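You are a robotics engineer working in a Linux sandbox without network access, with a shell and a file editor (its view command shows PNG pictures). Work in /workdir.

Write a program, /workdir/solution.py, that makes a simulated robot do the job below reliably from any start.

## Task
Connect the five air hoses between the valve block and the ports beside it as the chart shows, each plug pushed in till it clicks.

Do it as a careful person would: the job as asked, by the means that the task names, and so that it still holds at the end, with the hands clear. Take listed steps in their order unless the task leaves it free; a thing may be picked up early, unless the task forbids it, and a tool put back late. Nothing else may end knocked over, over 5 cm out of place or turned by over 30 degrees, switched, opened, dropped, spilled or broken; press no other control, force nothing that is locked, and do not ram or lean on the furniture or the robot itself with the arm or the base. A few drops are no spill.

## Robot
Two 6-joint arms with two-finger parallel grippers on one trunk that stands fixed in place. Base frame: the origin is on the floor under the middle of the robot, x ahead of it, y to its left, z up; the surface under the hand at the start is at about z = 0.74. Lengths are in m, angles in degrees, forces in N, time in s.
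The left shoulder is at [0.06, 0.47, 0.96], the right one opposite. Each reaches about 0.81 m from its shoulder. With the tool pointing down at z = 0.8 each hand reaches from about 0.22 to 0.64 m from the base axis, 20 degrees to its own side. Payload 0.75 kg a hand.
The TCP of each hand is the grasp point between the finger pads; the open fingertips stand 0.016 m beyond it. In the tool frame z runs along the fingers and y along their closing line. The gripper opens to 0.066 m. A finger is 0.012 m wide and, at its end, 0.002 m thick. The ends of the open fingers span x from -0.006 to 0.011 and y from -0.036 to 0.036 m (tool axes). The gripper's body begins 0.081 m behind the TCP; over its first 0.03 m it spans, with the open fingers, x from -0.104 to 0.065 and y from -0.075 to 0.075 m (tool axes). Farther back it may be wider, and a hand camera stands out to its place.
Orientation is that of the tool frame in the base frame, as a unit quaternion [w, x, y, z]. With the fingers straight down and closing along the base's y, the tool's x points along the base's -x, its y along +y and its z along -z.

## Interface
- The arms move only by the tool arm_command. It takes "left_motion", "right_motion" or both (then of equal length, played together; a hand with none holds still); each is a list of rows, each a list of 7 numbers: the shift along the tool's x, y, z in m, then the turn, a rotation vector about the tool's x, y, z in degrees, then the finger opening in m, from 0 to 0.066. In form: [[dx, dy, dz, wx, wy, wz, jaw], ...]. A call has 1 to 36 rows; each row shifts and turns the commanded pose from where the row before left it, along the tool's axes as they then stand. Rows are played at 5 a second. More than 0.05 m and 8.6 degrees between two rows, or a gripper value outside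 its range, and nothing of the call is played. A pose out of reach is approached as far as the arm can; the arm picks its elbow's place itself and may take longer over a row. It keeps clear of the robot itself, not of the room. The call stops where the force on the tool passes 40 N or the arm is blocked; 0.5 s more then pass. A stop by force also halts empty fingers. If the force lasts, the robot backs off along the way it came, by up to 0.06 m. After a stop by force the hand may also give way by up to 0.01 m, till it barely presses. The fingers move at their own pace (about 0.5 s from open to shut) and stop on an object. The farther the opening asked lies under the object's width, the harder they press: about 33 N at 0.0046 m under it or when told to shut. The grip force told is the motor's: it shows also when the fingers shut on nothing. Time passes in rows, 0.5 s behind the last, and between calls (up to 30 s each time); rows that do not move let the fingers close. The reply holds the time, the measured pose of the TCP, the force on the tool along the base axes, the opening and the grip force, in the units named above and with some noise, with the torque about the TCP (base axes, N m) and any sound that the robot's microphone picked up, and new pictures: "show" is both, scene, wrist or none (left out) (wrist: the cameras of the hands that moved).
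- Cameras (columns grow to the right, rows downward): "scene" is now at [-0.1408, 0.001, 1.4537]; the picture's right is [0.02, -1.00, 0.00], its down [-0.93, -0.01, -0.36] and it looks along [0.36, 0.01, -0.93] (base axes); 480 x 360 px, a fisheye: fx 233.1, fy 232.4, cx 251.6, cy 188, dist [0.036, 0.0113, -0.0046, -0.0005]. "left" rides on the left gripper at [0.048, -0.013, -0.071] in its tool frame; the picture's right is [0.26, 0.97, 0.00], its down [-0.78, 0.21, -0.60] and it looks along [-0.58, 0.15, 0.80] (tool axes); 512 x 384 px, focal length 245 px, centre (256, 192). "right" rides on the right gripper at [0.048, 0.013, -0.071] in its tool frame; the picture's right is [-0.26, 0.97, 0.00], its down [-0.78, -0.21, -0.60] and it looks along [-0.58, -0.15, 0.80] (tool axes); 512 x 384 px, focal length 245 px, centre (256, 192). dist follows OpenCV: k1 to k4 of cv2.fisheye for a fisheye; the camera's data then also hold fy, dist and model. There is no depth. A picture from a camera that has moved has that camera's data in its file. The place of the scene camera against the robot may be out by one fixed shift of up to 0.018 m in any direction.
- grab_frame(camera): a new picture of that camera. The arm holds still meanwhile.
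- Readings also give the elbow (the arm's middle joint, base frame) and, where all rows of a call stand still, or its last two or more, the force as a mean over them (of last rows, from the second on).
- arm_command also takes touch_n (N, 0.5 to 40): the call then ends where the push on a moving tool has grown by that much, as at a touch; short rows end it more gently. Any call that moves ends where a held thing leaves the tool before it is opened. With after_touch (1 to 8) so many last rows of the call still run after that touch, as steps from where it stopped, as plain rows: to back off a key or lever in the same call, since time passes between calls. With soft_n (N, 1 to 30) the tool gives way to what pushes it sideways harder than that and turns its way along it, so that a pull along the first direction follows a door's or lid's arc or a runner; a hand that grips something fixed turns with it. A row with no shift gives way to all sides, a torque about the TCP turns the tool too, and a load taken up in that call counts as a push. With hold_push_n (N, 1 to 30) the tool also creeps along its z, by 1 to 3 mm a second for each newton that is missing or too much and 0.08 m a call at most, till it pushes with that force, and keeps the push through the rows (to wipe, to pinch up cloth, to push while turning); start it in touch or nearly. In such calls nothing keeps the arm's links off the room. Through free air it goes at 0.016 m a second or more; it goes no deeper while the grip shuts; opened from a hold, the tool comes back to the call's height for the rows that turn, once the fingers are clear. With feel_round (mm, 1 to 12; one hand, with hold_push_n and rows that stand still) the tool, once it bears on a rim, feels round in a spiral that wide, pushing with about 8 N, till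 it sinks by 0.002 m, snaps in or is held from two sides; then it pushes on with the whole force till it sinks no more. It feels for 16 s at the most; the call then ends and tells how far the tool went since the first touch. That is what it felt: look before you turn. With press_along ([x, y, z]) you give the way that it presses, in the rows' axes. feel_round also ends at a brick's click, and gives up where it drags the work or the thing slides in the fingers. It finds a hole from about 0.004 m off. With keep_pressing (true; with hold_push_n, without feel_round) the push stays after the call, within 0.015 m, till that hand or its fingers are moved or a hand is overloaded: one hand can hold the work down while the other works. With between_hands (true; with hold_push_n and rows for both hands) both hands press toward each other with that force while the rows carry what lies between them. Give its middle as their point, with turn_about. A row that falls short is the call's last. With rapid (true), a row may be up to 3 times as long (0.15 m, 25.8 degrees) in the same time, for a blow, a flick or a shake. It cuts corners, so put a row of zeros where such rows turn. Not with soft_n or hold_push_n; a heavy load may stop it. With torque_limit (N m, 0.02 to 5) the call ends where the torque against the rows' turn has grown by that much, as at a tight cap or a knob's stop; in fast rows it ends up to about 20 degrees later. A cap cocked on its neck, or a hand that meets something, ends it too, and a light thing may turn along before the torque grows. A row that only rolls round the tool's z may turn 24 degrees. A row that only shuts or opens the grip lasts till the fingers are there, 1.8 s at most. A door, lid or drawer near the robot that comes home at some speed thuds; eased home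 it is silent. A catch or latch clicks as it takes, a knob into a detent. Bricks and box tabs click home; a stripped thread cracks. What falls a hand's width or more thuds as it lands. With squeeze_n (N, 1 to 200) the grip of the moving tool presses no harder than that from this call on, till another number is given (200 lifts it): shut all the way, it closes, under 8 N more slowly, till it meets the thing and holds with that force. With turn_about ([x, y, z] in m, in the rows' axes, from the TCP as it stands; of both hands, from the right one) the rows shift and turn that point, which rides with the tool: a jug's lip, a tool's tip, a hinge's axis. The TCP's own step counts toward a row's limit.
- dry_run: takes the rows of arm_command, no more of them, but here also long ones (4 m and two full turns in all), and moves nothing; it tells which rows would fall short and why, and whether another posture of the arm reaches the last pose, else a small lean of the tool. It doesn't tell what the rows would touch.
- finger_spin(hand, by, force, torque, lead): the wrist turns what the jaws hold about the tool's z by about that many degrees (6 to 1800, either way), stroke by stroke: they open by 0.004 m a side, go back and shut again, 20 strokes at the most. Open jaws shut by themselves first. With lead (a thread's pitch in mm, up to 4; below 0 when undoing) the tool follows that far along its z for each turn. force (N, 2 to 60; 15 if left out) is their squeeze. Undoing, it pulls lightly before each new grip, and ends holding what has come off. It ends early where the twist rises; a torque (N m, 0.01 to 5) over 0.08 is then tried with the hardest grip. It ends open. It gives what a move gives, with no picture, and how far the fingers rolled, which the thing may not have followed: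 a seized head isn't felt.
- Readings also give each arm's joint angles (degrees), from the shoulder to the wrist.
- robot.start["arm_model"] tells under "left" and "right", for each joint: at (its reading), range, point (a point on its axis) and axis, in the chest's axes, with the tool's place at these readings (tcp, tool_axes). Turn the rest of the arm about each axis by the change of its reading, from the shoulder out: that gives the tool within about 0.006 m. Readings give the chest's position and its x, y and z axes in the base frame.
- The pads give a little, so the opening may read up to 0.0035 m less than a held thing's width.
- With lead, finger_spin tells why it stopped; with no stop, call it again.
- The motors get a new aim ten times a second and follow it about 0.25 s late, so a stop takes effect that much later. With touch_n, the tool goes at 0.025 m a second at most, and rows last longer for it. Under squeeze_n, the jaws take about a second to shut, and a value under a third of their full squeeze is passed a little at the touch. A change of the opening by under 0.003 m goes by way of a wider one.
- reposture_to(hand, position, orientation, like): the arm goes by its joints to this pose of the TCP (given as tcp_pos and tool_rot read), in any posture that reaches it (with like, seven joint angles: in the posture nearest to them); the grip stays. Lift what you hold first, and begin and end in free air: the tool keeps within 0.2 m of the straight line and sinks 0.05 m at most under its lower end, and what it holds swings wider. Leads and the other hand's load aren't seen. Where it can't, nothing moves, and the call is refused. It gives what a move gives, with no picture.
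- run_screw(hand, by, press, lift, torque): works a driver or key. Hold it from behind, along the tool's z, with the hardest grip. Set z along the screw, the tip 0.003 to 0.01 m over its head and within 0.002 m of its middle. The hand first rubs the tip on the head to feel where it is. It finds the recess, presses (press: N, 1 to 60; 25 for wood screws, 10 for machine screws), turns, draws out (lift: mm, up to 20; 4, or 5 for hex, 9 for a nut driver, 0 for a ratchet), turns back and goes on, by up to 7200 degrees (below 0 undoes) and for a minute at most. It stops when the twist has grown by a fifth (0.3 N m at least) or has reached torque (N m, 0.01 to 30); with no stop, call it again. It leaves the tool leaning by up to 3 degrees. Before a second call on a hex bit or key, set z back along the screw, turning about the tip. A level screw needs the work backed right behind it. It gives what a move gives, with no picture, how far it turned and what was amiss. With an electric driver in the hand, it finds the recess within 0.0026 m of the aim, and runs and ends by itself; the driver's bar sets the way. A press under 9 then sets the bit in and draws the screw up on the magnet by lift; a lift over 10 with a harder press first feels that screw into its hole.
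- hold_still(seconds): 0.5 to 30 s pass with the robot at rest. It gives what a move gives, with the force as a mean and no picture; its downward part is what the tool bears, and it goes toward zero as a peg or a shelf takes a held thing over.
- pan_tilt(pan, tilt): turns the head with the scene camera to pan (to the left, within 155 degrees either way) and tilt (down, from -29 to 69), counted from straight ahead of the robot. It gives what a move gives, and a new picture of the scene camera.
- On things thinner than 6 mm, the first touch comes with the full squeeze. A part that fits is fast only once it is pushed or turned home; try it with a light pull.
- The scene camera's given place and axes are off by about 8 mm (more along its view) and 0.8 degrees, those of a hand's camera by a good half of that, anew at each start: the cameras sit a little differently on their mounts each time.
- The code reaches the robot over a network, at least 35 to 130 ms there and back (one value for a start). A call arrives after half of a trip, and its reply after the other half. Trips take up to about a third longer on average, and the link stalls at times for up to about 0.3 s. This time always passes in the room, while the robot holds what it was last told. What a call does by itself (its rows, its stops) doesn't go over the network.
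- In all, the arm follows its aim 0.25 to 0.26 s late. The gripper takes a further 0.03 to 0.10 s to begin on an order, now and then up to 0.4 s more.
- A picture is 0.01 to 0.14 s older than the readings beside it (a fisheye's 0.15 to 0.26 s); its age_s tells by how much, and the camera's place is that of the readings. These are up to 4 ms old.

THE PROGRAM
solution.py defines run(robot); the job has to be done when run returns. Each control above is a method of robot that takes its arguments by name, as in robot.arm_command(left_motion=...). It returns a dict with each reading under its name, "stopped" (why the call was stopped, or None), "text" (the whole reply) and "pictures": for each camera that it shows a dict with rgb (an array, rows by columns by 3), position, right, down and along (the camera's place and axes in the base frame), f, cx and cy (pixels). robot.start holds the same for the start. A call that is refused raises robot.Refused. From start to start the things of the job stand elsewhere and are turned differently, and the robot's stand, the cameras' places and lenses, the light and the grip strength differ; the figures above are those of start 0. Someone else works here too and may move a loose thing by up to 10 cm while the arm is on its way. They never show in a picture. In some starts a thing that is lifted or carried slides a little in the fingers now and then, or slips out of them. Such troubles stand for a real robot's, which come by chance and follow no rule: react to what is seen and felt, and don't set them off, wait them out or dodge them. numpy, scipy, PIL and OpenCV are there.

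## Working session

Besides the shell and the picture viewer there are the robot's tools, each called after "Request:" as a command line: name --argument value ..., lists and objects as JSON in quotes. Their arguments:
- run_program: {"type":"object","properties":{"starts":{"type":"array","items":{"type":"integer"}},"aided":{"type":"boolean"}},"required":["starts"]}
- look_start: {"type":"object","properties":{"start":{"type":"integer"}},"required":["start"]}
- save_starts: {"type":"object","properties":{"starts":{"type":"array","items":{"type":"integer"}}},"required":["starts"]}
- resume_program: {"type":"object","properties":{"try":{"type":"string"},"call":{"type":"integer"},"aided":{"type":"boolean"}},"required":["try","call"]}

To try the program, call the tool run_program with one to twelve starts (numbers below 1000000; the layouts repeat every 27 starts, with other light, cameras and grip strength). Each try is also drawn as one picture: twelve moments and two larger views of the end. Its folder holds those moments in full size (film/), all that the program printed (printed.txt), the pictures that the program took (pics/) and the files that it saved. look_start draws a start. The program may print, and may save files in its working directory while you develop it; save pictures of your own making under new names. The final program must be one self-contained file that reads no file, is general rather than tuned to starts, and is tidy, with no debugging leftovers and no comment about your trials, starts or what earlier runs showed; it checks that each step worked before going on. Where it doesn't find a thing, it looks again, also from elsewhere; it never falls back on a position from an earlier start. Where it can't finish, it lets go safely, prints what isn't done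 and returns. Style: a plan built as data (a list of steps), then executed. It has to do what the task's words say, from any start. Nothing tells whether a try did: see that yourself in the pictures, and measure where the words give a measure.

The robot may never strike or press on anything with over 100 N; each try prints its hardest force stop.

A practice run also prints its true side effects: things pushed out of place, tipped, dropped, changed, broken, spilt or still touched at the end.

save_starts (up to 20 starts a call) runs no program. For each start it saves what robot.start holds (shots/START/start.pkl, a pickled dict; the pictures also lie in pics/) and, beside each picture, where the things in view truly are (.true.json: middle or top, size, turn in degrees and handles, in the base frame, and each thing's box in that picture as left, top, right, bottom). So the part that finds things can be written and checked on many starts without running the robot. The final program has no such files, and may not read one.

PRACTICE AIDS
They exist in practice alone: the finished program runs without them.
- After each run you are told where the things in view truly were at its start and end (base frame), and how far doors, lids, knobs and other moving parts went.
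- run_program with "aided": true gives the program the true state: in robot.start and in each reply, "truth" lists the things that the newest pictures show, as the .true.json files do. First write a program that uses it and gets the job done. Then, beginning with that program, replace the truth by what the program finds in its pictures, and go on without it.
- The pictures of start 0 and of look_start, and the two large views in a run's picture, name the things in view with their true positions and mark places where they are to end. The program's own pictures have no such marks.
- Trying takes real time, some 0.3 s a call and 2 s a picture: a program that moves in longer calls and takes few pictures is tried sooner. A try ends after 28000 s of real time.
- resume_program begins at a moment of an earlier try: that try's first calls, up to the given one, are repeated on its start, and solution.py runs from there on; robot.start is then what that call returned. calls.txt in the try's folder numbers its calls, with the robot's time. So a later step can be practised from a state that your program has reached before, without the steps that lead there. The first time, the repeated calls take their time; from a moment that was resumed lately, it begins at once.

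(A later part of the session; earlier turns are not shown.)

```bash
cd /workdir && cat src/i_job.py
```

```text
# ---------------------------------------------------------------- the job

# Plugs that lie nearer than this to the faces would end up under the connected ones.
FRONT_ZONE = 0.07
CARRY_HEIGHT = TABLE + 0.072
# The way to a port: (gap before it, height over it) of the plug's tip at each look.
APPROACH = [(0.055, 0.033), (0.022, 0.008), (0.008, 0.0)]


class Job(Bench):
    """The handling of the plugs."""

    def __init__(self, robot):
        super().__init__(robot)
        self.troubles = (Stuck, robot.Refused)
        self.holder, self.held = None, None
        self.misses, self.chance = 0, np.random.default_rng(0)

    def mating(self, panel, port, held, roll, gap, rise=0.0):
        """The tool's pose that holds the plug's tip `gap` before a port."""
        return panel * Pose(port_place(port) - TIP + [-gap, 0, rise], turn(X * roll)) * held.inv()

    def best_roll(self, hand, port, held):
        """The cost and the roll of the easiest way to push a plug, held so, into a port."""
        options = []
        for roll in (0, -10, 10, -20, 20, -30, 30):
            home, before = (self.mating(self.panel, port, held, roll, *at) for at in ((-0.013, 0), APPROACH[0]))
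            ease, room = min(hand.ease(home), hand.ease(before) + 3), self.clearance(home, 0.024)
            if ease > 0 and room > 0:
                options.append((0.03 * abs(roll) + 0.3 * max(0, 7 - ease) + 300 * max(0, 0.004 - room), roll))
        return min(options, default=(np.inf, 0))

    def twists_hose(self, grasp, port, side):
        """Whether the wrist would have to turn the plug the wrong way round to face the port."""
        hand, roll = grasp.hand, self.best_roll(grasp.hand, port, grasp.held)[1]
        goal = self.mating(self.panel, port, grasp.held, roll, *APPROACH[0])
        path = np.linspace(hand.joints_for(goal), hand.joints_for(grasp.shut), 10)
        noses = np.array([(hand.pose_at(q) * grasp.held).R[:, 0] for q in path])
        heading = np.unwrap([heading_of(nose) for nose in noses], period=360)[-1]
        return not -100 < heading * side < 260 or np.abs(noses[:, 2]).max() > 0.7

    def grasps(self, plug, goal=None, like=None):
        """Ways to take a plug as (cost, fit for the goal, grasp), the best first. A goal is (port, side of its hose)."""
        options = []
        styles = [(like.hand, like.flip, like.pitch)] if like else product(self.hands, (0, 180), (22, 32, 42, 10, 0, -12))
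        for hand, flip, pitch in styles:
            onward = np.inf
            if goal and not flip and pitch > 15:
                onward = self.best_roll(hand, goal[0], Pose(SEAT, attitude(0, pitch).T))[0]
            for lean, jaw in product(like.lean + np.array([0, -3, 3]) if like else (0, -10, 10, -20, 20, -30, 30),
                                     (0.032, 0.027, 0.023)):
                grasp = Grasp(hand, plug, self.table, flip, pitch, lean, jaw)
                ease = min(hand.ease(grasp.open), hand.ease(grasp.open.shifted(grasp.up * 0.045)) + 2) + (3 if like else 0)
                room = self.clearance(grasp.open, jaw)
                if ease < 0 or room < -0.008:
                    continue
                cost = 0.06 * abs(lean) + 0.02 * abs(pitch - (22 if onward < np.inf else 5)) + 100 * (0.032 - jaw) + flip / 360
                cost += 0.25 * max(0, 7 - ease) + 400 * max(0, 0.004 - room) + 400 * max(0, -room)
                options.append([cost + (min(onward, 4) if goal else 0), onward < np.inf, grasp])
        for option in sorted(options, key=lambda option: option[0]):
            if option[1]:
                if not self.twists_hose(option[2], *goal):
                    break
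                option[:2] = option[0] + 4, False
        return sorted(options, key=lambda option: option[0])

    def choose_grasp(self, plug, goal=None, like=None):
        """The best grasp; after misses, one of the nearly best, so that the next try differs."""
        options = self.grasps(plug, goal, like)
        if not options:
            raise Stuck("no hand can get at the plug")
        return min(options, key=lambda option: option[0] + min(self.misses, 3) * self.chance.random())[1:]

    def pick(self, colour, plug, goal=None):
        """Takes hold of a plug and lifts it. Tells whether it is held well enough for the goal."""
        for _ in range(3):
            fit, grasp = self.choose_grasp(plug, goal)
            hand = grasp.hand
            view = self.travel(hand, grasp.open.shifted(grasp.up * 0.045), grasp.up, jaw=grasp.jaw + 0.01, look=True)
            before, plug = plug, self.spot(view, colour, plug)
            if np.linalg.norm(plug.p - before.p) < 0.015 and plug.R[:, 0] @ before.R[:, 0] > 0.96:
                break
        else:
            raise Stuck(f"the {colour} plug was not seen twice in the same place")
        grasp = self.choose_grasp(plug, like=grasp)[1]
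        above = grasp.open.shifted(grasp.up * 0.019)
        hand.go(above, jaw=grasp.jaw, pace=0.3)
        hand.settle(above, grasp.jaw / 6 - 0.0026, grasp.up)
        hand.go(grasp.open.shifted(grasp.up * -0.001), pace=0.07, touch=15)
        if (hand.pose.p - grasp.open.p) @ grasp.up > 0.008:
            raise Stuck(f"something beside the {colour} plug is in the fingers' way")
        self.holder, self.held = hand, grasp.held
        hand.grip(0, grasp.shut.p - grasp.open.p)
        if not 0.011 < hand.opening < 0.0185:
            raise Stuck(f"the fingers did not close on the {colour} plug alone")
        view = hand.go(hand.pose.shifted(grasp.up * 0.035), pace=0.4, free=False, look=True)
        self.check_grip()
        held, met = track_held(view, colour, grasp.held, 0.008)
        if met < 0.4:
            return False
        self.held = held
        return fit and self.holds_well(goal[0])

    def check_grip(self):
        if self.holder.opening < 0.011:
            raise Stuck("the plug slipped out of the fingers")

    def holds_well(self, port):
        """Whether the plug sits deep enough between the pads, and so that the hand can bring it home."""
        tip = self.held.inv()(finger_hull(0)[:4].mean(0))
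        return tip[2] < -0.002 and abs(tip[0]) < 0.011 and self.best_roll(self.holder, port, self.held)[0] < np.inf

    def carry(self, pose, height, **options):
        """Brings the held plug to a tool pose, at a height and clear of the blocks."""
        hand, via = self.holder, []
        for end in (hand.pose, pose):
            x, y, _ = self.panel.inv()(end.p)
            via.append([*self.panel([min(x, -0.08), y, 0])[:2], max(height, end.p[2])])
        view = hand.go(pose, via, pace=0.6, **options)
        self.check_grip()
        return view

    def free_places(self, colour, plug):
        """Poses for a plug on the open table, the least crowded and nearest first."""
        here = self.panel.inv() * plug
        covered = np.any([cover for other, cover in self.cover.items() if other != colour], 0)
        space = ndi.distance_transform_edt(~covered) * CELL
        anchors = [port_place(port) - X * 0.06 for port, taken in self.taken.items() if taken == colour]
        heading, options = heading_of(here.R[:, 0]), []
        for x, y, swing in product(np.arange(-0.22, -0.09, 0.012), np.arange(-0.36, 0.34, 0.02), (0, 45, 90)):
            pose = Pose([x, y, PLUG_RADIUS - PORT_HEIGHT], turn(Z * (heading - np.sign(heading) * swing)))
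            if swing > abs(heading) or any(np.linalg.norm(pose.p - anchor) > 0.36 for anchor in anchors):
                continue
            index = np.rint((pose(np.outer([-0.025, -0.01, 0.005, 0.02], X)) - self.cells[0, 0]) / CELL).astype(int)
            crowding = np.maximum(0, 0.028 - space[index[:, 0], index[:, 1]]).mean()
            options.append((150 * crowding + 8 * abs(x - here.p[0]) + 15 * abs(y - here.p[1]) + swing / 30, self.panel * pose))
        return [pose for _, pose in sorted(options, key=lambda option: option[0])]

    def set_down(self, colour, goal=None):
        """Lays the held plug on a free place, from which it can be taken for the goal if there is one."""
        hand, held = self.holder, self.held
        plug, choice, tried = hand.pose * held, None, []
        for place in self.free_places(colour, plug):
            if any(np.linalg.norm(place.p - other.p) < 0.06 and place.R[:, 0] @ other.R[:, 0] > 0.9 for other in tried):
                continue
            tools = [place * Pose(Z * 0.004, turn(X * lean)) * held.inv() for lean in (0, -15, 15)]
            tools = [tool for tool in tools if hand.ease(tool) > 0 and abs(hand.joints_for(tool)[5] - hand.q[5]) < 200]
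            if not tools:
                continue
            tried.append(place)
            choice = choice or (place, tools[0])
            if not goal or any(fit and cost < 3 for cost, fit, _ in self.grasps(place, goal)[:1]):
                choice = place, tools[0]
                break
        if choice is None:
            raise Stuck("there is no free place for the plug")
        place, tool = choice
        near = np.linalg.norm(place.p - plug.p) < 0.13 and not self.taken
        self.carry(tool.shifted(Z * 0.025), TABLE + 0.04 if near else CARRY_HEIGHT)
        hand.go(tool, pace=0.1, touch=10)
        self.last_seen[colour] = self.last_seen[colour] + [place]
        self.release(Z * 0.04)

    def release(self, retreat):
        hand, self.holder = self.holder, None
        hand.grip(max(0.026, hand.opening + 0.007))
        return hand.go(hand.pose.shifted(retreat), pace=0.4, free=False, look=True)

    def aim_at(self, view, colour, port, panel):
        """Measures anew where the plug sits in the fingers and, past it, where the port is."""
        held, met = track_held(view, colour, self.held, 0.005)
        if met > 0.35:
            self.held = held
        hide(view, view.tool * self.held, lathe(PROFILE, 8))
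        for taken in self.taken:
            hide(view, panel * Pose(port_place(taken) - X * BODY[-1, 0]), lathe(PROFILE[:7], 8))
        seen, met = track_panel(view, panel, 0.005, [0.002] * 3 + [0.5] * 3, self.taken)
        return seen if met > 0.35 else panel

    def enter(self, inside, panel):
        """Eases the plug's tip into the mouth of a port, sliding it off the rim if it lands there."""
        hand, nudge = self.holder, np.zeros(3)
        for _ in range(4):
            hand.go(inside.shifted(panel.R @ nudge), pace=0.07, free=False)
            short = ((inside * self.held)(TIP) - (hand.pose * self.held)(TIP)) @ panel.R
            if short[0] < 0.0025:
                return
            nudge = np.clip(nudge + short * [0.15, 0.5, 0.5], -0.003, 0.003)

    def push_home(self, colour, port):
        """Brings the held plug to a port and pushes it in. Tells whether it clicked; if not, it is still held."""
        hand, panel = self.holder, self.panel
        roll = self.best_roll(hand, port, self.held)[1]

        def before(gap, rise=0.0):
            return self.mating(panel, port, self.held, roll, gap, rise)

        panel = self.aim_at(self.carry(before(*APPROACH[0]), CARRY_HEIGHT, look=True), colour, port, panel)
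        for force in (15, 15, 18, 20):
            for gap, rise in APPROACH[1:]:
                if not self.holds_well(port):
                    return False
                panel = self.aim_at(hand.go(before(gap, rise), pace=0.3, look=True), colour, port, panel)
            inward = panel.R[:, 0]
            hand.go(before(0.004))
            hand.settle(before(0.004), 0.0015, inward)
            self.enter(before(-0.005), panel)
            if hand.press(inward, force):
                return True
            depth = (panel.inv() * hand.pose * self.held)(TIP)[0]
            if depth > 0.004 and hand.press(inward, force + 6):
                return True
            held_fast = hand.go(hand.pose.shifted(inward * -0.018), pace=0.05, touch=14)
            self.check_grip()
            panel = self.aim_at(hand.look(), colour, port, panel)
            if held_fast and (panel.inv() * hand.pose * self.held)(TIP)[0] > 0.011:
                return True
        return False

    def connect_end(self, colour, ports):
        """Takes one loose plug of a hose to its port, or at least to a better place."""
        left, right = sorted(ports, key=lambda port: -port_place(port)[1])
        plugs = sorted(self.survey([colour])[colour], key=lambda plug: -plug.p[1])
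        goals = [goal for goal in ((left, 1), (right, -1)) if goal[0] not in self.taken]
        if not plugs:
            raise Stuck(f"no loose {colour} plug is to be seen")
        if len(plugs) == 2:
            # The end goes first that draws the hose out, rather than bunching it up.
            end = int(np.argmax([np.linalg.norm(self.panel(port_place(port)) - other.p)
                                 for (port, _), other in zip(goals, plugs[::-1])]))
            end = (end + self.misses // 3) % 2
            plug, goal = plugs[end], goals[end]
        else:
            plug, hose = plugs[0], self.cells[self.cover[colour]]
            goal = goals[-1 if (hose[:, 1] > self.panel.inv()(plug.p)[1]).sum() > len(hose) / 2 else 0]
        if self.pick(colour, plug, goal) and self.push_home(colour, goal[0]):
            up = (self.holder.pose * self.held).R[:, 2]
            self.taken[goal[0]], self.misses = colour, 0
            self.last_seen[colour].remove(plug)
            if not self.shows_seated(self.release(up * 0.035 - self.panel.R[:, 0] * 0.012), colour, goal[0]):
                self.check_port(goal[0])
        else:
            self.set_down(colour, goal)

    def check_port(self, port):
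        """Looks at a connected port from up to three sides, and counts it as open if its plug is not home."""
        place = self.panel(port_place(port) + [-0.06, 0, 0.07])
        hand = self.hands[int(place[1] < 0)]
        for yaw in (-10, -35, 15):
            pose = Pose(place + Y * -0.001 * yaw * hand.side, attitude(yaw * hand.side, 30))
            if hand.ease(pose) > -4 and self.shows_seated(self.travel(hand, pose, jaw=WIDE, look=True), self.taken[port], port):
                return
        del self.taken[port]

    def let_go(self):
        """Lays down what a hand may still hold, right where it is, and opens."""
        hand = self.holder
        if hand is None:
            return
        if hand.opening > 0.002 and hand.pose.p[2] > TABLE + 0.025:
            back = self.panel.R[:, 0] * min(0, -0.1 - self.panel.inv()(hand.pose.p)[0])
            for shift in (back, Z * (TABLE + 0.022 - hand.pose.p[2])):
                if hand.ease(hand.pose.shifted(shift)) > -8:
                    hand.go(hand.pose.shifted(shift), pace=0.15, touch=12)
        self.release(hand.pose.R[:, 2] * -0.03)

    def attempt(self, action, *arguments):
        """Runs an action; after trouble, leaves the hands empty for the next one."""
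        try:
            action(*arguments)
            return True
        except self.troubles as trouble:
            print(f"  trouble: {trouble}")
            self.misses += 1
            if action != self.let_go:
                self.attempt(self.let_go)
            return False

    def draw_back(self, colour, plug):
        self.pick(colour, plug)
        self.set_down(colour)
        self.misses = 0

    def clear_front(self):
        """Draws the plugs that lie close before the blocks out onto the open table."""
        for _ in range(5):
            near = [(colour, plug) for colour, plugs in self.survey(list(TINTS)).items() for plug in plugs
                    if self.panel.inv()(plug.p)[0] > -FRONT_ZONE]
            if not near:
                return
            for colour, plug in sorted(near, key=lambda item: item[1].p[0]):
                self.attempt(self.draw_back, colour, plug)
        raise Stuck("a plug may still lie close before the blocks")

    def connect(self, colour, *ports):
        self.misses = 0
        for _ in range(12):
            if self.loose_count(colour):
                self.attempt(self.connect_end, colour, ports)
        if self.loose_count(colour):
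            raise Stuck(f"the {colour} hose is not connected")

    def check_ports(self):
        for port in PORT_NAMES:
            if port in self.taken:
                self.check_port(port)

    def withdraw(self):
        self.let_go()
        for hand in self.hands:
            self.park(hand)


# ---------------------------------------------------------------- the plan

CHART = [("white", "1", "SUCK"), ("blue", "2", "FOLD"), ("red", "3", "BACK"), ("yellow", "4", "EJECT"), ("green", "5", "BLOW")]


def build_plan():
    """Steps as (action, arguments, whether the rest depends on it)."""
    connections = [("connect", line, False) for line in CHART]
    return [("find_panel", (), True), ("calibrate", ("right",), True), ("calibrate", ("left",), True),
            ("clear_front", (), False), *connections, ("check_ports", (), False), *connections]


def run(robot):
    job = Job(robot)
    for action, arguments, essential in build_plan():
        if not job.attempt(getattr(job, action), *arguments) and essential:
            break
    job.attempt(job.withdraw)
    for colour, *ports in CHART:
        missing = [port for port in ports if job.taken.get(port) != colour]
        print(f"{colour} hose: " + (f"NOT connected to port {' and '.join(missing)}" if missing else "connected"))
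```

```bash
cd /workdir && cat ed.py util.py t_v.py summ.sh brief.sh exp_base.py; ls runs; head -c 600 lib.py
```

```text
def sub(p,*pairs):
    p='/workdir/'+p; s=open(p).read()
    for a,b in zip(pairs[::2],pairs[1::2]):
        assert s.count(a)==1,(p,s.count(a),a)
        s=s.replace(a,b)
    open(p,'w').write(s)
def between(p,a,b,new):
    p='/workdir/'+p; s=open(p).read(); assert s.count(a)==1,(p,s.count(a),a); i=s.index(a); j=s.index(b,i+1) if b else len(s)
    open(p,'w').write(s[:i]+new+s[j:])
import numpy as np, cv2, pickle, glob
from scipy.spatial.transform import Rotation as Rot
np.set_printoptions(precision=4, suppress=True, linewidth=160)
def axes(p): return np.array([p['right'],p['down'],p['along']])
def proj(p,X):
    c=(np.asarray(X)-p['position'])@axes(p).T
    if 'dist' in p:
        r=np.hypot(c[...,0],c[...,1])+1e-12; th=np.arctan2(r,c[...,2]); k=p['dist']
        td=th*(1+k[0]*th**2+k[1]*th**4+k[2]*th**6+k[3]*th**8)
        return np.stack([p['cx']+p['f']*td*c[...,0]/r,p['cy']+p['fy']*td*c[...,1]/r],-1)
    z=np.maximum(c[...,2],1e-4)
    return np.stack([p['cx']+p['f']*c[...,0]/z,p['cy']+p['f']*c[...,1]/z],-1)
def ray(p,u):
    d=np.array([(u[0]-p['cx'])/p['f'],(u[1]-p['cy'])/p['f'],1])@axes(p); return d/np.linalg.norm(d)
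def ortho(p,x0,x1,y0,y1,z,res):
    xs=np.arange(x1,x0,-res); ys=np.arange(y1,y0,-res)
    X=np.stack([*np.meshgrid(xs,ys,indexing='ij'),np.full((len(xs),len(ys)),z)],-1)
    u=proj(p,X).astype(np.float32)
    return cv2.remap(p['rgb'],u[...,0],u[...,1],cv2.INTER_CUBIC)
def grid(ims,cols):
    ims=list(ims)
    while len(ims)%cols: ims.append(ims[0]*0)
    return np.vstack([np.hstack(ims[i:i+cols]) for i in range(0,len(ims),cols)])
def wr(n,im): cv2.imwrite(f'/workdir/v/{n}.png',np.ascontiguousarray(im[...,::-1]) if im.ndim==3 else im)
def load(d): return pickle.load(open(f'/workdir/runs/{d}/log.pkl','rb'))
def txt(im,t,p=(4,14),c=(255,255,0),s=0.5):
    im=np.ascontiguousarray(im); cv2.putText(im,str(t),p,0,s,c,1,cv2.LINE_AA); return im
from lib import *
def views(d,tags=None):
    out=[]; L=load(d)
    for r in pickle.load(open(f'/workdir/runs/{d}/views.pkl','rb')):
        if tags and r['tag'] not in tags: continue
        i=r['call']
        while not L[i][2].get('pictures'): i-=1
        name=[k for k in L[i][2]['pictures'] if k!='scene'][0]
        v=View(L[i][2]['pictures'][name]); v.hand=name; v.truth=L[i][2].get('truth'); v.run=d
        for k,x in r.items():
            setattr(v,k,Pose(x[1],x[2]) if isinstance(x,tuple) and len(x)==3 and isinstance(x[0],str) and x[0]=='Pose' else x)
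        v.hidden=cv2.dilate(finger_mask(v,v.tool,v.opening),np.ones((5,5),np.uint8))
        out.append(v)
    return out
def show_plug(v,plug,colour,r=90,sc=1.7,held=False,label=''):
    P=plug_outline(colour,held)(v,plug)[0]
    return txt(draw(v,[(plug(P),(255,0,255))],around(v,plug.p,r),sc),label)
for d in "$@"; do f=$d/out.txt; echo "== $d picks $(grep -c ' pick (' $f) setdowns $(grep -c 'set_down (' $f) presses $(grep -c 'press ->' $f) failed-press $(grep 'press -> False' $f | grep -c ' 1[5-9]\.[0-9]s') troubles $(grep -c trouble $f) $(tail -1 $f)"; grep -E "NOT|Error" $f; grep trouble $f | cut -c11-90 | sed 's/row [0-9]*/row/' | sort | uniq -c; done
# brief.sh dir from to
awk -v a=$2 -v b=$3 '{ if ($1+0>0) c=$1+0; if (c>=a && c<=b) print }' runs/$1/out.txt | grep -vE "${4:-search_from|aim_at}" | grep -vE "let_go \(\)|push_home ->|trouble: the (left|right) arm" | sed 's/  */ /g; s/ open0.015[23]//; s/choose_grasp -> //; s/row [0-9]* ([a-z]* hand): //' | cut -c1-${5:-125}

import pickle
def hands(robot, jaws=(0.066, 0.0)):
    rep = robot.arm_command(left_motion=[[0]*6 + [jaws[0]]], right_motion=[[0]*6 + [jaws[1]]], show='wrist')
    class R: pass
    r = R(); r.start = {**robot.start, **rep}; r.start.setdefault('arm_model', MODEL); out = []
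    for n, j in zip(('left', 'right'), jaws):
        h = Hand(r, n); h.robot = robot; h.jaw = j; out.append(h)
    return out
IMS = []
def shot(h, tag):
    im = h.reply['pictures'][h.name]['rgb']; im = (255 * (im / 255.) ** .6).astype(np.uint8)[::-1, ::-1]
    im = cv2.resize(im, (320, 240), interpolation=cv2.INTER_AREA); cv2.putText(im, f'{tag} F{h.force.round().astype(int)}', (3, 14), 0, .5, (255, 255, 0), 1); IMS.append(im)
    ims = IMS + [im * 0] * (-len(IMS) % 4)
    cv2.imwrite('sheet.png', np.vstack([np.hstack(ims[i:i + 4]) for i in range(0, len(ims), 4)])[..., ::-1])
002_start1
004_start0
005_start0
005_start1
005_start11
005_start12
005_start14
005_start17
005_start2
005_start24
005_start3
005_start4
005_start5
005_start7
006_start0
007_start1
007_start4
007_start5
008_start4
009_start4
010_start4
011_start4
012_start0
012_start4
013_start0
014_start1
014_start2
014_start3
014_start5
014_start6
014_start8
015_start5
016_start5
017_start8
import glob,sys
for _f in sorted(glob.glob('/workdir/src/*.py')): exec(compile(open(_f).read(),_f,'exec'))
from util import grid,wr,load,txt,pickle
from base import q2m
def draw(view,sets,box=None,sc=3,gam=0.7,up=True):
    "sets: list of (points3d, colour)"
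    im=(255*(np.asarray(view.data['rgb'])/255.)**gam).astype(np.uint8)
    x0,y0,x1,y1=box or (0,0,im.shape[1],im.shape[0])
    im=cv2.warpAffine(im,np.array([[sc,0,(0.5-x0)*sc-0.5],[0,sc,(0.5-y0)*sc-0.5]],float),(int((x1-x0)*sc),int((y1-y0)*sc)),flags=cv2.INTER_CUBIC)
    for P,c in sets:
        if len(P)==0: continue
        for u in (v
```

```bash
cd /workdir && ls runs/014_start8 runs/014_start8/film; cat runs/014_start8/out.txt | cut -c1-170 | head -150
```

```text
runs/014_start8:
calls.txt
film
film.png
log.pkl
out.txt
pics
printed.txt
solution.py
views.pkl

runs/014_start8/film:
00_0s.png
01_38s.png
02_68s.png
03_119s.png
04_173s.png
05_255s.png
06_342s.png
07_479s.png
08_672s.png
09_889s.png
10_989s.png
11_1133s.png
   9  go ->  off[-2.7 -0.9 -6.6] 1 F[-1.2  3.3  1.7] open0.066
  11  go ->  off[-1.8 -1.9 -7. ] 1 F[-1.2 -2.1  1.5] open0.066
  12  go ->  off[-1.8 -4.2 -5.4] 1 F[-2.5 -2.3  1.8] open0.066
  18  go ->  off[-1.8 -2.5 -6.5] 1 F[ 4.7  5.7 -0.4] open0.066
  18  calibrate -> right n7 panel [ 0.5041 -0.024   0.7823] -0.4 f243.0 mount[ 45.7  12.1 -69. ] faults[ 0.5  0.3  0.2 -1.6  1.4 -1.6 -0.6] max[1.  1.4 0.6 0.3 0.4 0.2]
  21  go ->  off[-0.2  1.5 -7.2] 1 F[-5.6  7.7  0. ] open0.066
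  22  go ->  off[  1.4   1.5 -10.5] 1 F[ 4.3 -4.3 -0.9] open0.066
  26  calibrate -> left n6 panel [ 0.5017 -0.0218  0.7818] 0.0 f244.4 mount[ 50.4 -14.5 -73.2] faults[ 0.2 -0.1  0.7  1.1  0.5  1.1 -0.7] max[1.2 1.3 0.5 0.3 0.4 0.3]
  27  search_from -> (-0.2 0.31) b0.87<-48 332 7.5 h93 t-0> r0.90<-86 341 7.0 h85 t-0> y0.87<-213 169 7.1 h89 t3>
  28  search_from -> (-0.2 0.155) w0.92<-37 176 7.8 h92 t0> w0.64<-37 168 8.0 h-102 t2> w0.56<-44 139 8.0 h-85 t-1> r0.81<-87 344 7.7 h79 t1> y0.94<-214 172 7.4 h91 t-0> 
  30  search_from -> (-0.2 0) r0.79<-138 -121 7.5 h-98 t0> y0.90<-214 170 7.7 h91 t-3>
  31  search_from -> (-0.2 -0.16) b0.77<-55 -130 8.4 h-92 t-0> r0.81<-137 -118 7.0 h-99 t0> y0.86<-200 -293 7.9 h-87 t-1>
  32  search_from -> (-0.2 -0.32) w0.92<-48 -287 7.8 h-85 t1> r0.78<-137 -116 7.3 h-101 t2> r0.56<-137 -122 8.3 h-96 t-1> y0.92<-200 -289 6.9 h-87 t-0> g0.76<-88 -278 7.3
  32  pick (blue <-55 -130 8.4 h-92 t-0>)
  32    choose_grasp -> (False G(r f0 p0 l10 j0.032 room3 ease23))
  33    spot -> <-61 -130 9.2 h-92 t-1> err[-9.6 -2.2 -2. ] -0 tilt90
  33    choose_grasp -> (False G(r f0 p0 l7 j0.032 room4 ease23))
  35    go -> False off[-0.4 -0.6  0.9] 0 F[-6.3 -6.   6.3] open0.0324
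  37  pick -> False held[2.8 0.1 8.1] p-0 met0.74 open0.0154 err[-9.1 -2.4 -1.8] -1 tilt90
  37  set_down (blue)
  39    go -> False off[-1.4 -0.6 -1.1] 0 F[0.6 0.4 2.4] open0.0154
  41  set_down -> <-172 -140 8.0 h-92 t0>
  41  pick (blue <-48 332 7.5 h93 t-0>)
  41    choose_grasp -> (False G(l f0 p10 l0 j0.032 room7 ease27))
  43    spot -> <-50 300 7.8 h84 t1> err[-8.7 -2.1 -3.3] 1 tilt90
  43    choose_grasp -> (False G(l f0 p10 l0 j0.032 room5 ease25))
  44    spot -> <-49 300 9.8 h84 t0> err[-8.5 -2.1 -1.4] 1 tilt90
  44    choose_grasp -> (False G(l f0 p10 l0 j0.032 room5 ease26))
  46    go -> False off[0.  0.4 1.8] 0 F[-0.6  0.2  8.5] open0.0322
  48  pick -> False held[ 2.9 -0.1  6.9] p9 met0.76 open0.0152 err[-8.  -1.7 -0.7] 1 tilt91
  48  set_down (blue)
  50    go -> False off[ 0.1 -0.7  1. ] 0 F[ 1.4 -0.9  1.9] open0.0152
  52  set_down -> <-124 300 8.0 h84 t0>
  52  pick (white <-48 -287 7.8 h-85 t1>)
  52    choose_grasp -> (False G(r f0 p10 l20 j0.032 room15 ease13))
  54    spot -> <-50 -288 10.6 h-91 t-3> err[-9.8 -1.7 -0.7] 1 tilt90
  54    choose_grasp -> (False G(r f0 p10 l17 j0.032 room7 ease18))
  56    go -> False off[-1.2  1.7  1.2] 0 F[-9.9 -3.1 11.9] open0.0329
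  58  pick -> False held[-1.4 -0.3 15.4] p7 met0.55 open0.0161 err[-8.9 -5.4 -4.7] -0 tilt90
  58  set_down (white)
  60    go -> False off[-2.7  0.  -1.3] 1 F[-3.  -1.2  1.9] open0.0161
  62  set_down -> <-124 -300 8.0 h-92 t0>
  62  pick (white <-37 176 7.8 h92 t0>)
  62    choose_grasp -> (False G(l f0 p10 l-10 j0.032 room3 ease16))
  64    spot -> <-36 154 10.4 h84 t-3> err[-9.2 -2.1 -1. ] -0 tilt90
  64    choose_grasp -> (False G(l f0 p10 l-20 j0.032 room7 ease19))
  65    spot -> <-35 156 6.6 h83 t-0> err[-7.9  0.5 -4.7] -1 tilt90
  65    choose_grasp -> (False G(l f0 p10 l-20 j0.032 room7 ease19))
  67    ! None row 10 (left hand): the force on the tool changed by as muc 
  67    go -> True off[-1.2 -1.4  4.1] 1 F[-1.4  0.9  4.1] open0.0324
  70    go ->  off[-3.2  2.7 -9.6] 1 F[ 3.1 -3.2 -3.9] open0.0161
  70  pick -> False held[ 3.4 -0.  15.8] p9 met0.61 open0.0161 err[-7.9  0.5 -2.9] -0 tilt91
  70  set_down (white)
  72    go -> False off[-0.4  1.7 -1.2] 0 F[ 0.7 -0.7  1.4] open0.0159
  74  set_down -> <-148 160 8.0 h83 t0>
  75  search_from -> (-0.2 0.31) w0.90<-150 160 6.9 h91 t4> b0.76<-124 300 6.7 h93 t0> r0.87<-86 341 6.9 h84 t-1> y0.86<-213 170 7.9 h93 t1> y0.56<-213 153 7.7 h88 t2>
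  76  search_from -> (-0.2 0.155) w0.77<-151 163 7.3 h99 t-0> b0.76<-126 302 7.9 h81 t2> r0.80<-87 343 7.9 h87 t1> y0.89<-214 172 7.4 h91 t0> g0.89<-93 184 7.3 h91 t0>
  78  search_from -> (-0.2 -0.16) w0.74<-126 -298 7.7 h-96 t-1> b0.80<-179 -155 6.5 h-102 t0> r0.84<-137 -118 6.2 h-98 t1> y0.89<-200 -294 7.5 h-88 t-2>
  79  search_from -> (-0.2 -0.32) w0.80<-125 -294 6.7 h-96 t0> b0.90<-179 -152 8.3 h-108 t1> r0.84<-136 -116 7.7 h-99 t3> r0.64<-137 -121 8.3 h-98 t2> y0.95<-199 -288 6.7
  80  search_from -> (-0.2 0.155) w0.76<-151 163 7.4 h99 t-0>
  82  search_from -> (-0.2 -0.32) w0.81<-125 -295 7.3 h-97 t0>
  82  pick (white <-151 163 7.4 h99 t-0> (1 1))
  82    choose_grasp -> (True G(l f0 p22 l0 j0.032 room64 ease13))
  83    spot -> <-153 165 8.2 h94 t-0> err[-9.7  1.4 -3. ] -0 tilt90
  83    choose_grasp -> (False G(l f0 p22 l0 j0.032 room71 ease17))
  85    go -> False off[-0.1  0.4  3.5] 0 F[-1.9  1.  12.7] open0.0322
  87    go ->  off[-1.8  3.1 -8.7] 1 F[ 3.1 -3.5 -3.6] open0.0152
  87  pick -> True held[ 4.4 -0.3  4.7] p19 met0.68 open0.0152 err[-7.8 -0.6 -0.4] 1 tilt94
  87  push_home (white 1)
  88    aim_at -> tip[-51.7  -1.   32.4] d[0.5 1.2 0.2] met0.81 held[ 2.6 -0.1  6.1] p19 met0.46 open0.0152
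  89    aim_at -> tip[-21.8   2.5   9.9] d[ 0.4 -0.9  0.2] met0.75 held[ 4.4 -0.3  5. ] p17 met0.56 open0.0152
  90    aim_at -> tip[-6.7  0.4  0. ] d[ 0.2 -0.3 -0.1] met0.78 held[ 4.3 -0.3  5. ] p17 met0.6 open0.0152
  92    go ->  off[-6.2 -2.5 -3.1] 0 F[-8.4  7.   1.6] open0.0152
  93    go ->  off[-7.1 -3.7 -4.3] 1 F[-5.3  2.5 -0.8] open0.0152
  94    go ->  off[-8.  -4.3 -6.3] 1 F[-4.2  1.1 -1.7] open0.0152
  95    go ->  off[-8.6 -4.8 -4.3] 1 F[-5.   3.4 -2.1] open0.0152
  96    ! None row 6 (left hand): it sank and bears again, or is held from 
  96    press -> False tip[ 8.1 -0.9  3.6] 10.1s F[ 1.6 -2.8  0.9]
  97    press -> False tip[11.6 -1.4  1.1] 17.4s F[-9.1 -1.3  1.1]
  99    ! None row 7 (left hand): the force on the tool changed by as much 
  99    go -> True off[17.6 -0.  -0.1] 1 F[-4.9  4.1 -2.2] open0.0152 q[ 46.  54.  56. -13.  61.  45.] want[ 48.  51.  61. -14.  59.  47.]
 100    aim_at -> tip[ 8.6 -0.6  0.4] d[-0.2 -0.3  0.6] met0.61 held[ 6.2 -0.3  5. ] p15 met0.66 open0.0152
 102    go ->  off[ -2.5   3.1 -11.8] 2 F[ 6.4 -7.7 -2.5] open0.0152 q[ 50.  49.  67. -16.  56.  54.] want[ 50.  48.  67. -17.  56.  55.]
 102    aim_at -> tip[-24.6   2.4  -3.2] d[ 0.2  0.4 -0.4] met0.75 held[ 6.1 -0.2  5. ] p14 met0.62 open0.0152
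 103    aim_at -> tip[-8.4  1.7  0.6] d[ 0.4 -0.2 -0.2] met0.74 held[ 6.1 -0.3  4.9] p14 met0.68 open0.0152
 105    go ->  off[-5.  -1.4  0.7] 0 F[-8.6  7.6  3.7] open0.0152
 106    go ->  off[-5.2 -2.7 -0.5] 0 F[-5.   4.   7.7] open0.0152
 107    go ->  off[-5.8 -3.3 -0.9] 1 F[-9.2  7.6  4.6] open0.0152
 108    go ->  off[-6.2 -4.  -1.3] 1 F[-3.6  3.   2.2] open0.0152
 109    press -> False tip[11.9 -0.6  2.4] 17.5s F[-14.4   3.   -6.2]
 110    ! snap row 6 (left hand): it sank and bears again, or is held from 
 110    press -> True tip[12.3 -1.2  2.5] 11.8s F[-4.3  5.  -4. ]
 110  push_home -> True
 113  go ->  off[ -4.1   4.1 -12.8] 2 F[ 7.  -8.4 -2.2] open0.026 q[ 49.  53.  53. -16.  70.  51.] want[ 49.  53.  52. -16.  70.  51.]
 115  search_from -> (-0.2 -0.32) w0.79<-123 -293 7.3 h-90 t0>
 115  pick (white <-123 -293 7.3 h-90 t0> (SUCK -1))
 115    choose_grasp -> (True G(r f0 p22 l0 j0.032 room46 ease25))
 116    spot -> <-126 -294 12.4 h-94 t-3> err[-8.7 -0.8  1.1] -2 tilt90
 116    choose_grasp -> (False G(r f0 p22 l0 j0.032 room45 ease26))
 118    go -> False off[ 1.6  0.8 -0.5] 0 F[-2.6 -1.8  4.1] open0.0322
 120  pick -> True held[1.2 0.2 8.1] p19 met0.73 open0.0152 err[-8.4 -1.7 -0.3] -1 tilt90
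 120  push_home (white SUCK)
 121    aim_at -> tip[-55.4  -1.3  30.3] d[ 0.8 -0.5  0.5] met0.87 held[0.9 0.1 8.4] p19 met0.6 open0.0152
 122    aim_at -> tip[-23.5  -2.1   6.7] d[ 0.8 -0.1 -0.4] met0.84 held[0.9 0.1 8.5] p19 met0.58 open0.0152
 123    aim_at -> tip[-7.5 -0.7 -1.7] d[-0.3  0.3  0.3] met0.78 held[1.  0.2 8.4] p18 met0.59 open0.0152
 125    go ->  off[-4.7  0.8 -0.3] 1 F[-10.6  -6.3   5.1] open0.0152
 126    go ->  off[-5.2  1.2 -0.4] 1 F[-11.9  -5.6   7. ] open0.0152
 127    go ->  off[-5.9  1.4 -0.4] 1 F[-12.6  -6.4   6.8] open0.0152
 128    go ->  off[-3.5  1.2  0.1] 0 F[-7.2 -3.8  5.3] open0.0152
 129    ! snap row 6 (right hand): it sank and bears again, or is held fro 
 129    press -> True tip[14.5  0.   0.8] 6.4s F[-3.1 -2.   3.1]
 129  push_home -> True
 134  search_from -> (-0.2 0.31) b0.82<-125 300 6.6 h91 t0>
 136  search_from -> (-0.2 -0.16) b0.83<-179 -154 6.6 h-102 t-0>
 136  pick (blue <-125 300 6.6 h91 t0> (FOLD 1))
 136    choose_grasp -> (True G(l f0 p22 l0 j0.032 room46 ease25))
 138    spot -> <-126 301 10.0 h88 t0> err[-9.   0.  -1.2] 1 tilt90
 138    choose_grasp -> (False G(l f0 p22 l0 j0.032 room49 ease27))
 140    go -> False off[-0.4 -1.2  2.3] 1 F[-5.3  0.9 14.3] open0.0331
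 142    go ->  off[-2.2  1.4 -6.8] 1 F[ 1.9 -1.6 -3.5] open0.0152
 142  pick -> True held[ 2.1 -0.2  8.6] p22 met0.78 open0.0152 err[-7.9 -1.4 -0.8] 1 tilt91
 142  push_home (blue FOLD)
 143    aim_at -> tip[-58.5   0.5  26.8] d[1.8 1.2 0.5] met0.86 held[ 2.1 -0.3  8.3] p22 met0.66 open0.0152
 144    aim_at -> tip[-19.8   0.2   7.5] d[-0.  -0.8  0.4] met0.8 held[ 1.8 -0.2  8.8] p22 met0.61 open0.0152
 145    aim_at -> tip[-6.5  0.4 -0.4] d[-0.3 -0.1  0.1] met0.78 held[ 1.8 -0.2  9. ] p22 met0.68 open0.0152
 147    go ->  off[-1.7 -0.9  0.8] 0 F[-7.3  3.3  3.5] open0.0152
 148    ! snap row 6 (left hand): it sank and bears again, or is held from 
 148    press -> True tip[13.9 -0.4  1.5] 7.1s F[-1.   0.4  1.2]
 148  push_home -> True
 151  go ->  off[-2.2  0.6 -7.5] 1 F[ 4.3 -2.9 -3.1] open0.026
 153  search_from -> (-0.2 -0.16) b0.83<-176 -115 7.1 h-90 t-0>
 153  pick (blue <-176 -115 7.1 h-90 t-0> (2 -1))
 153    choose_grasp -> (True G(r f0 p32 l0 j0.032 room98 ease12))
 154    spot -> <-177 -116 10.5 h-89 t0> err[-8.8 -2.8 -0.8] -0 tilt90
 154    choose_grasp -> (False G(r f0 p32 l0 j0.032 room99 ease13))
 156    go -> False off[0.4 1.6 2.2] 0 F[-0.6 -1.3  1.8] open0.032
 158    go ->  off[-2.9 -2.1 -7.9] 1 F[ 2.3  4.5 -3. ] open0.0152
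 158  pick -> True held[1.8 0.2 9.4] p30 met0.78 open0.0152 err[-9.  -2.3 -1.4] -0 tilt92
 158  push_home (blue 2)
 159    aim_at -> tip[-53.5  -0.8  31.9] d[ 0.3 -1.3 -1.3] met0.75 held[ 1.4  0.1 10. ] p30 met0.68 open0.0152
 160    aim_at -> tip[-23.2  -3.6   4.1] d[0.3 0.2 0.6] met0.75 held[1.7 0.2 9.6] p30 met0.63 open0.0152
 161    aim_at -> tip[-8.  -2.6 -2. ] d[ 0.3  0.1 -0.2] met0.79 held[1.8 0.2 9.3] p30 met0.58 open0.0152
 168    go ->  off[-5.9  3.  -2. ] 1 F[-7.7 -8.4  0.9] open0.0152
 169    go ->  off[-6.9  4.2 -4.7] 1 F[ 0.9  4.1 -2.7] open0.0152
 170    go ->  off[-7.8  3.6 -9.6] 1 F[ 2.4  5.9 -3.1] open0.0152 q[ 55.  57.  56. -26.  45.  76.] want[ 55.  56.  56. -27.  45.  77.]
 171    go ->  off[-8.9  3.4 -7.2] 1 F[-4.  -2.  -2.2] open0.0152
 172    press -> False tip[ 0.6 10.   6.6] 17.6s F[-17.6  -3.8   1.9]
 174    go -> False off[-1.7 -1.5 -6.7] 1 F[ 4.5  8.6 -3.7] open0.0152
 175    aim_at -> tip[-19.8   8.8   1.9] d[-0.3  0.   0.1] met0.76 held[1.9 0.1 9.2] p28 met0.6 open0.0152
 176    aim_at -> tip[-24.1  -1.6   1.8] d[-0.4 -0.   0. ] met0.74 held[2.  0.2 9. ] p28 met0.63 open0.0152
```

View /workdir/runs/014_start8/film.png

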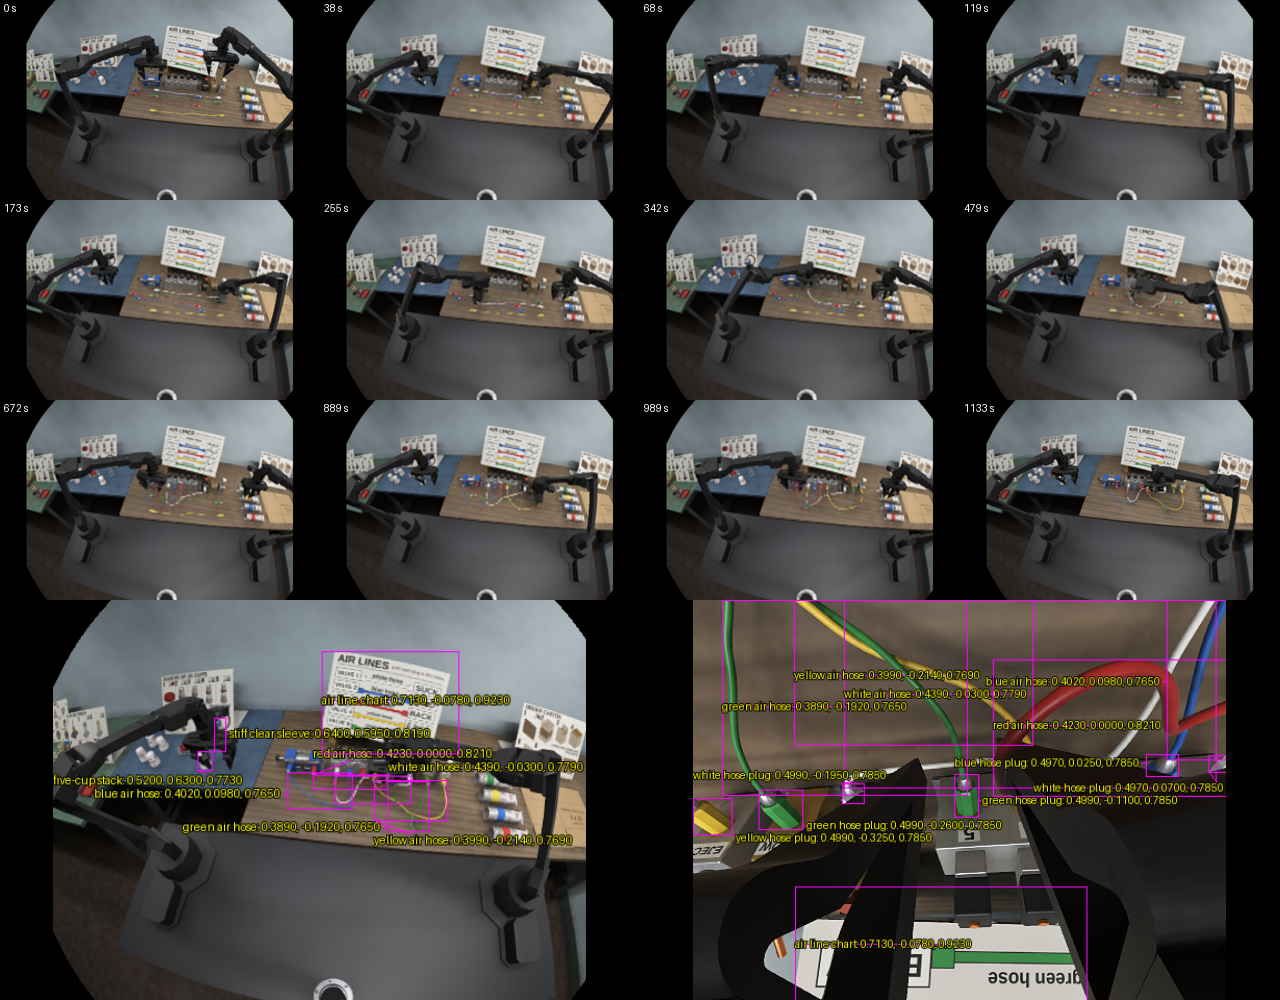

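```bash
cd /workdir && cat t_k2.py t_lag.py; tail -60 solution.py
```

```text
from t_lag import *
rows=[]
for d in sorted(glob.glob('runs/014_*')):
  for name in ('left','right'):
    D=[x for x in lagdata(d[5:],name) if x['p'][2]>0.772 and np.linalg.norm(x['F'])<11]
    out=[]
    for j in range(6):
        A=[];b=[]
        for x in D:
            e=x['qs'][-1][j]-x['q'][j]; u=np.r_[x['q0'][j]+e,x['qs'][:,j]]; dq=np.diff(u)[1:]; dq=dq[np.abs(dq)>1e-2]
            if len(dq)<1: continue
            run_=0
            for v in dq[::-1]:
                if v*dq[-1]<0: break
                run_+=v
            if abs(run_)<.8: continue
            s=np.sign(run_); lev=-np.degrees(x['J'][2,j])
            A.append([1,lev,s,s*abs(lev)]); b.append(e); rows.append((j,lev,s,e,abs(dq[-1]),*x['q']))
        A=np.array(A);b=np.array(b); use=[1,3] if j in (1,2) else [0,2]
        c=np.linalg.lstsq(A[:,use],b,rcond=None)[0]; out.append('%5.2f %4.2f (%.2f)'%(*c,(A[:,use]@c-b).std()))
    print(d[-6:],name[0],' | '.join(out))
R=np.array(rows); ims=[]
for j in range(6):
    r=R[R[:,0]==j]; A=np.c_[np.ones(len(r)),r[:,1],r[:,2],r[:,2]*np.abs(r[:,1]),r[:,2]*np.tanh(r[:,4]/2)]
    c=np.linalg.lstsq(A,r[:,3],rcond=1e-3)[0]; print(j+1,c.round(2),(A@c-r[:,3]).std().round(2))
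    im=np.full((260,330,3),255,np.uint8)
    for y in range(-2,2): cv2.line(im,(0,80-y*70),(330,80-y*70),(200,200,200) if y else (0,0,0),1)
    for x in r: cv2.circle(im,(int(20+x[1]*450 if j in (1,2) else 165+x[1]*700 if j in (3,4) else 165+x[5+j]),int(80-x[3]*70)),1,(255,0,0) if x[2]>0 else (0,0,255),-1)
    ims.append(txt(im,f'j{j+1}',c=(0,0,0)))
wr('a',grid(ims,3))
from lib import *
class R0:
    def __init__(s,st): s.start=st
def lagdata(d,name):
    L=load(d); h=Hand(R0(L[0][2]),name); aim=h.read; good=True; out=[]; qa=h.q.copy(); last=np.zeros(6)
    for i,(n,k,r) in enumerate(L[1:],1):
        if n=='reposture_to' and k['hand']==name:
            w,x,y,z=k['orientation']; aim=Pose(k['position'],Rotation.from_quat([x,y,z,w]).as_matrix()); good=True; h.note(r); continue
        rows=k.get(name+'_motion')
        if n!='arm_command' or not rows: continue
        q0=h.q.copy(); h.note(r); qs=[]
        for row in rows:
            aim=aim*Pose(row[:3],turn(row[3:6])); qa=h.arm.refine(qa,aim); qs.append(qa)
        if r['stopped'] or 'hold_push_n' in k:
            good=bool(r['stopped']) and 'measured one' in r['stopped']; aim=h.read; qa=h.q.copy(); continue
        if good: out.append(dict(i=i,q0=q0,q=h.q.copy(),qs=np.array(qs),p=h.read.p,F=h.force,M=np.array(r[name+'_moment']),touch='touch_n' in k,jaw=rows[-1][6],J=h.arm.forward(h.q)[1]))
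    return out
if __name__=='__main__':
    ims=[]
    for d in sys.argv[1:]:
        for name in ('left','right'):
            D=[x for x in lagdata(d,name) if x['p'][2]>0.772]
            for j in range(3):
                im=np.full((240,320,3),255,np.uint8)
                for y in range(-2,3): cv2.line(im,(0,120-y*50),(320,120-y*50),(200,200,200) if y else (0,0,0),1)
                for x in np.arange(.2,.7,.1): cv2.line(im,(int((x-.15)*600),0),(int((x-.15)*600),240),(200,200,200),1)
                for x in D:
                    mv=x['q'][j]-x['q0'][j]; e=x['qs'][-1][j]-x['q'][j]; reach=-np.degrees(x['J'][2,1])
                    u=np.r_[x['q0'][j]+e,x['qs'][:,j]]; dq=np.diff(u); dq=dq[np.abs(dq)>1e-2]
                    s=np.sign(dq[-1]) if len(dq) else 0
                    cv2.circle(im,(int((reach-.15)*600),int(120-e*50)),2,(255,0,0) if s>0 else (0,0,255),-1 if abs(mv)>1 else 1)
                ims.append(txt(im,f'{d} {name} j{j+1}',c=(0,0,0)))
    wr('lag',grid(ims,3))

    def check_ports(self):
        for port in PORT_NAMES:
            if port in self.taken:
                self.check_port(port)

    def withdraw(self):
        self.let_go()
        for hand in self.hands:
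            self.park(hand)


# ---------------------------------------------------------------- the plan

CHART = [("white", "1", "SUCK"), ("blue", "2", "FOLD"), ("red", "3", "BACK"), ("yellow", "4", "EJECT"), ("green", "5", "BLOW")]


def build_plan():
    """Steps as (action, arguments, whether the rest depends on it)."""
    connections = [("connect", line, False) for line in CHART]
    return [("find_panel", (), True), ("calibrate", ("right",), True), ("calibrate", ("left",), True),
            ("clear_front", (), False), *connections, ("check_ports", (), False), *connections]


def run(robot):
    job = Job(robot)
    for action, arguments, essential in build_plan():
        if not job.attempt(getattr(job, action), *arguments) and essential:
            break
    job.attempt(job.withdraw)
    for colour, *ports in CHART:
        missing = [port for port in ports if job.taken.get(port) != colour]
        print(f"{colour} hose: " + (f"NOT connected to port {' and '.join(missing)}" if missing else "connected"))

MODEL = {'left': {'at': [52.6, 19.65, 0.0, 71.43, 0.04, 89.96, 52.33], 'range': [[-175.0, 175.0], [-104.0, 70.0], [0.0, 0.0], [2.0, 178.0], [-175.0, 175.0], [-105.0, 126.0], [-175.0, 175.0]], 'point': [[0.06, 0.47, -0.048], [0.06, 0.47, 0.0], [0.06, 0.47, 0.0], [0.1554, 0.3453, 0.2625], [0.2768, 0.1865, 0.2587], [0.3376, 0.107, 0.2568], [0.3364, 0.1085, 0.1521]], 'axis': [[0.0, 0.0, -1.0], [0.7944, 0.6074, 0.0], [0.0, 0.0, 0.0], [0.7944, 0.6074, 0.0], [-0.6073, 0.7942, 0.0189], [0.7944, 0.6075, -0.0006], [0.0115, -0.0141, 0.9998]], 'slides': [False, False, False, False, False, False, False], 'tcp': [0.3353, 0.1098, 0.0571], 'tool_axes': [[-0.9999, 0.0037, 0.0108], [0.0039, 0.9999, 0.014], [-0.0107, 0.0141, -0.9998]]}, 'right': {'at': [50.05, 5.88, 0.0, 75.93,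 0.17, 99.15, 49.81], 'range': [[-175.0, 175.0], [-104.0, 70.0], [0.0, 0.0], [2.0, 178.0], [-175.0, 175.0], [-105.0, 126.0], [-175.0, 175.0]], 'point': [[0.06, -0.47, -0.0481], [0.06, -0.47, 0.0], [0.06, -0.47, 0.0], [0.1178, -0.401, 0.2923], [0.2449, -0.2493, 0.3208], [0.3084, -0.1734, 0.3351], [0.3071, -0.1745, 0.2303]], 'axis': [[0.0, 0.0, 1.0], [-0.7666, 0.6421, 0.0], [0.0, 0.0, 0.0], [-0.7666, 0.6421, 0.0], [0.6356, 0.7588, 0.1424], [-0.7669, 0.6418, 0.003], [-0.0131, -0.011, -0.9999]], 'slides': [False, False, False, False, False, False, False], 'tcp': [0.3059, -0.1756, 0.1353], 'tool_axes': [[-0.9999, -0.0037, 0.0123], [-0.0039, 0.9999, -0.011], [-0.0123, -0.011, -0.9999]]}}

import pickle
def hands(robot, jaws=(0.066, 0.0)):
    rep = robot.arm_command(left_motion=[[0]*6 + [jaws[0]]], right_motion=[[0]*6 + [jaws[1]]], show='wrist')
    class R: pass
    r = R(); r.start = {**robot.start, **rep}; r.start.setdefault('arm_model', MODEL); out = []
    for n, j in zip(('left', 'right'), jaws):
        h = Hand(r, n); h.robot = robot; h.jaw = j; out.append(h)
    return out
IMS = []
def shot(h, tag):
    im = h.reply['pictures'][h.name]['rgb']; im = (255 * (im / 255.) ** .6).astype(np.uint8)[::-1, ::-1]
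    im = cv2.resize(im, (320, 240), interpolation=cv2.INTER_AREA); cv2.putText(im, f'{tag} F{h.force.round().astype(int)}', (3, 14), 0, .5, (255, 255, 0), 1); IMS.append(im)
    ims = IMS + [im * 0] * (-len(IMS) % 4)
    cv2.imwrite('sheet.png', np.vstack([np.hstack(ims[i:i + 4]) for i in range(0, len(ims), 4)])[..., ::-1])
def run(robot):
    l, h = hands(robot)
    h.grip(0.026)
    for i in range(3):
        h.go(h.pose * Pose(Z * -0.025), pace=0.3, look=True); shot(h, f'up{i}')
    l.go(Pose([0.40, 0.06, 0.88], attitude(-60, 50)), look=True); shot(l, 'left')
    h.grip(0.066); h.look(); shot(h, 'wide')
    l.look(); shot(l, 'left')
    h.grip(0.004); h.look(); shot(h, 'narrow')
    h.go(h.pose * Pose(Z * -0.025), pace=0.3, look=True); shot(h, 'up')
```

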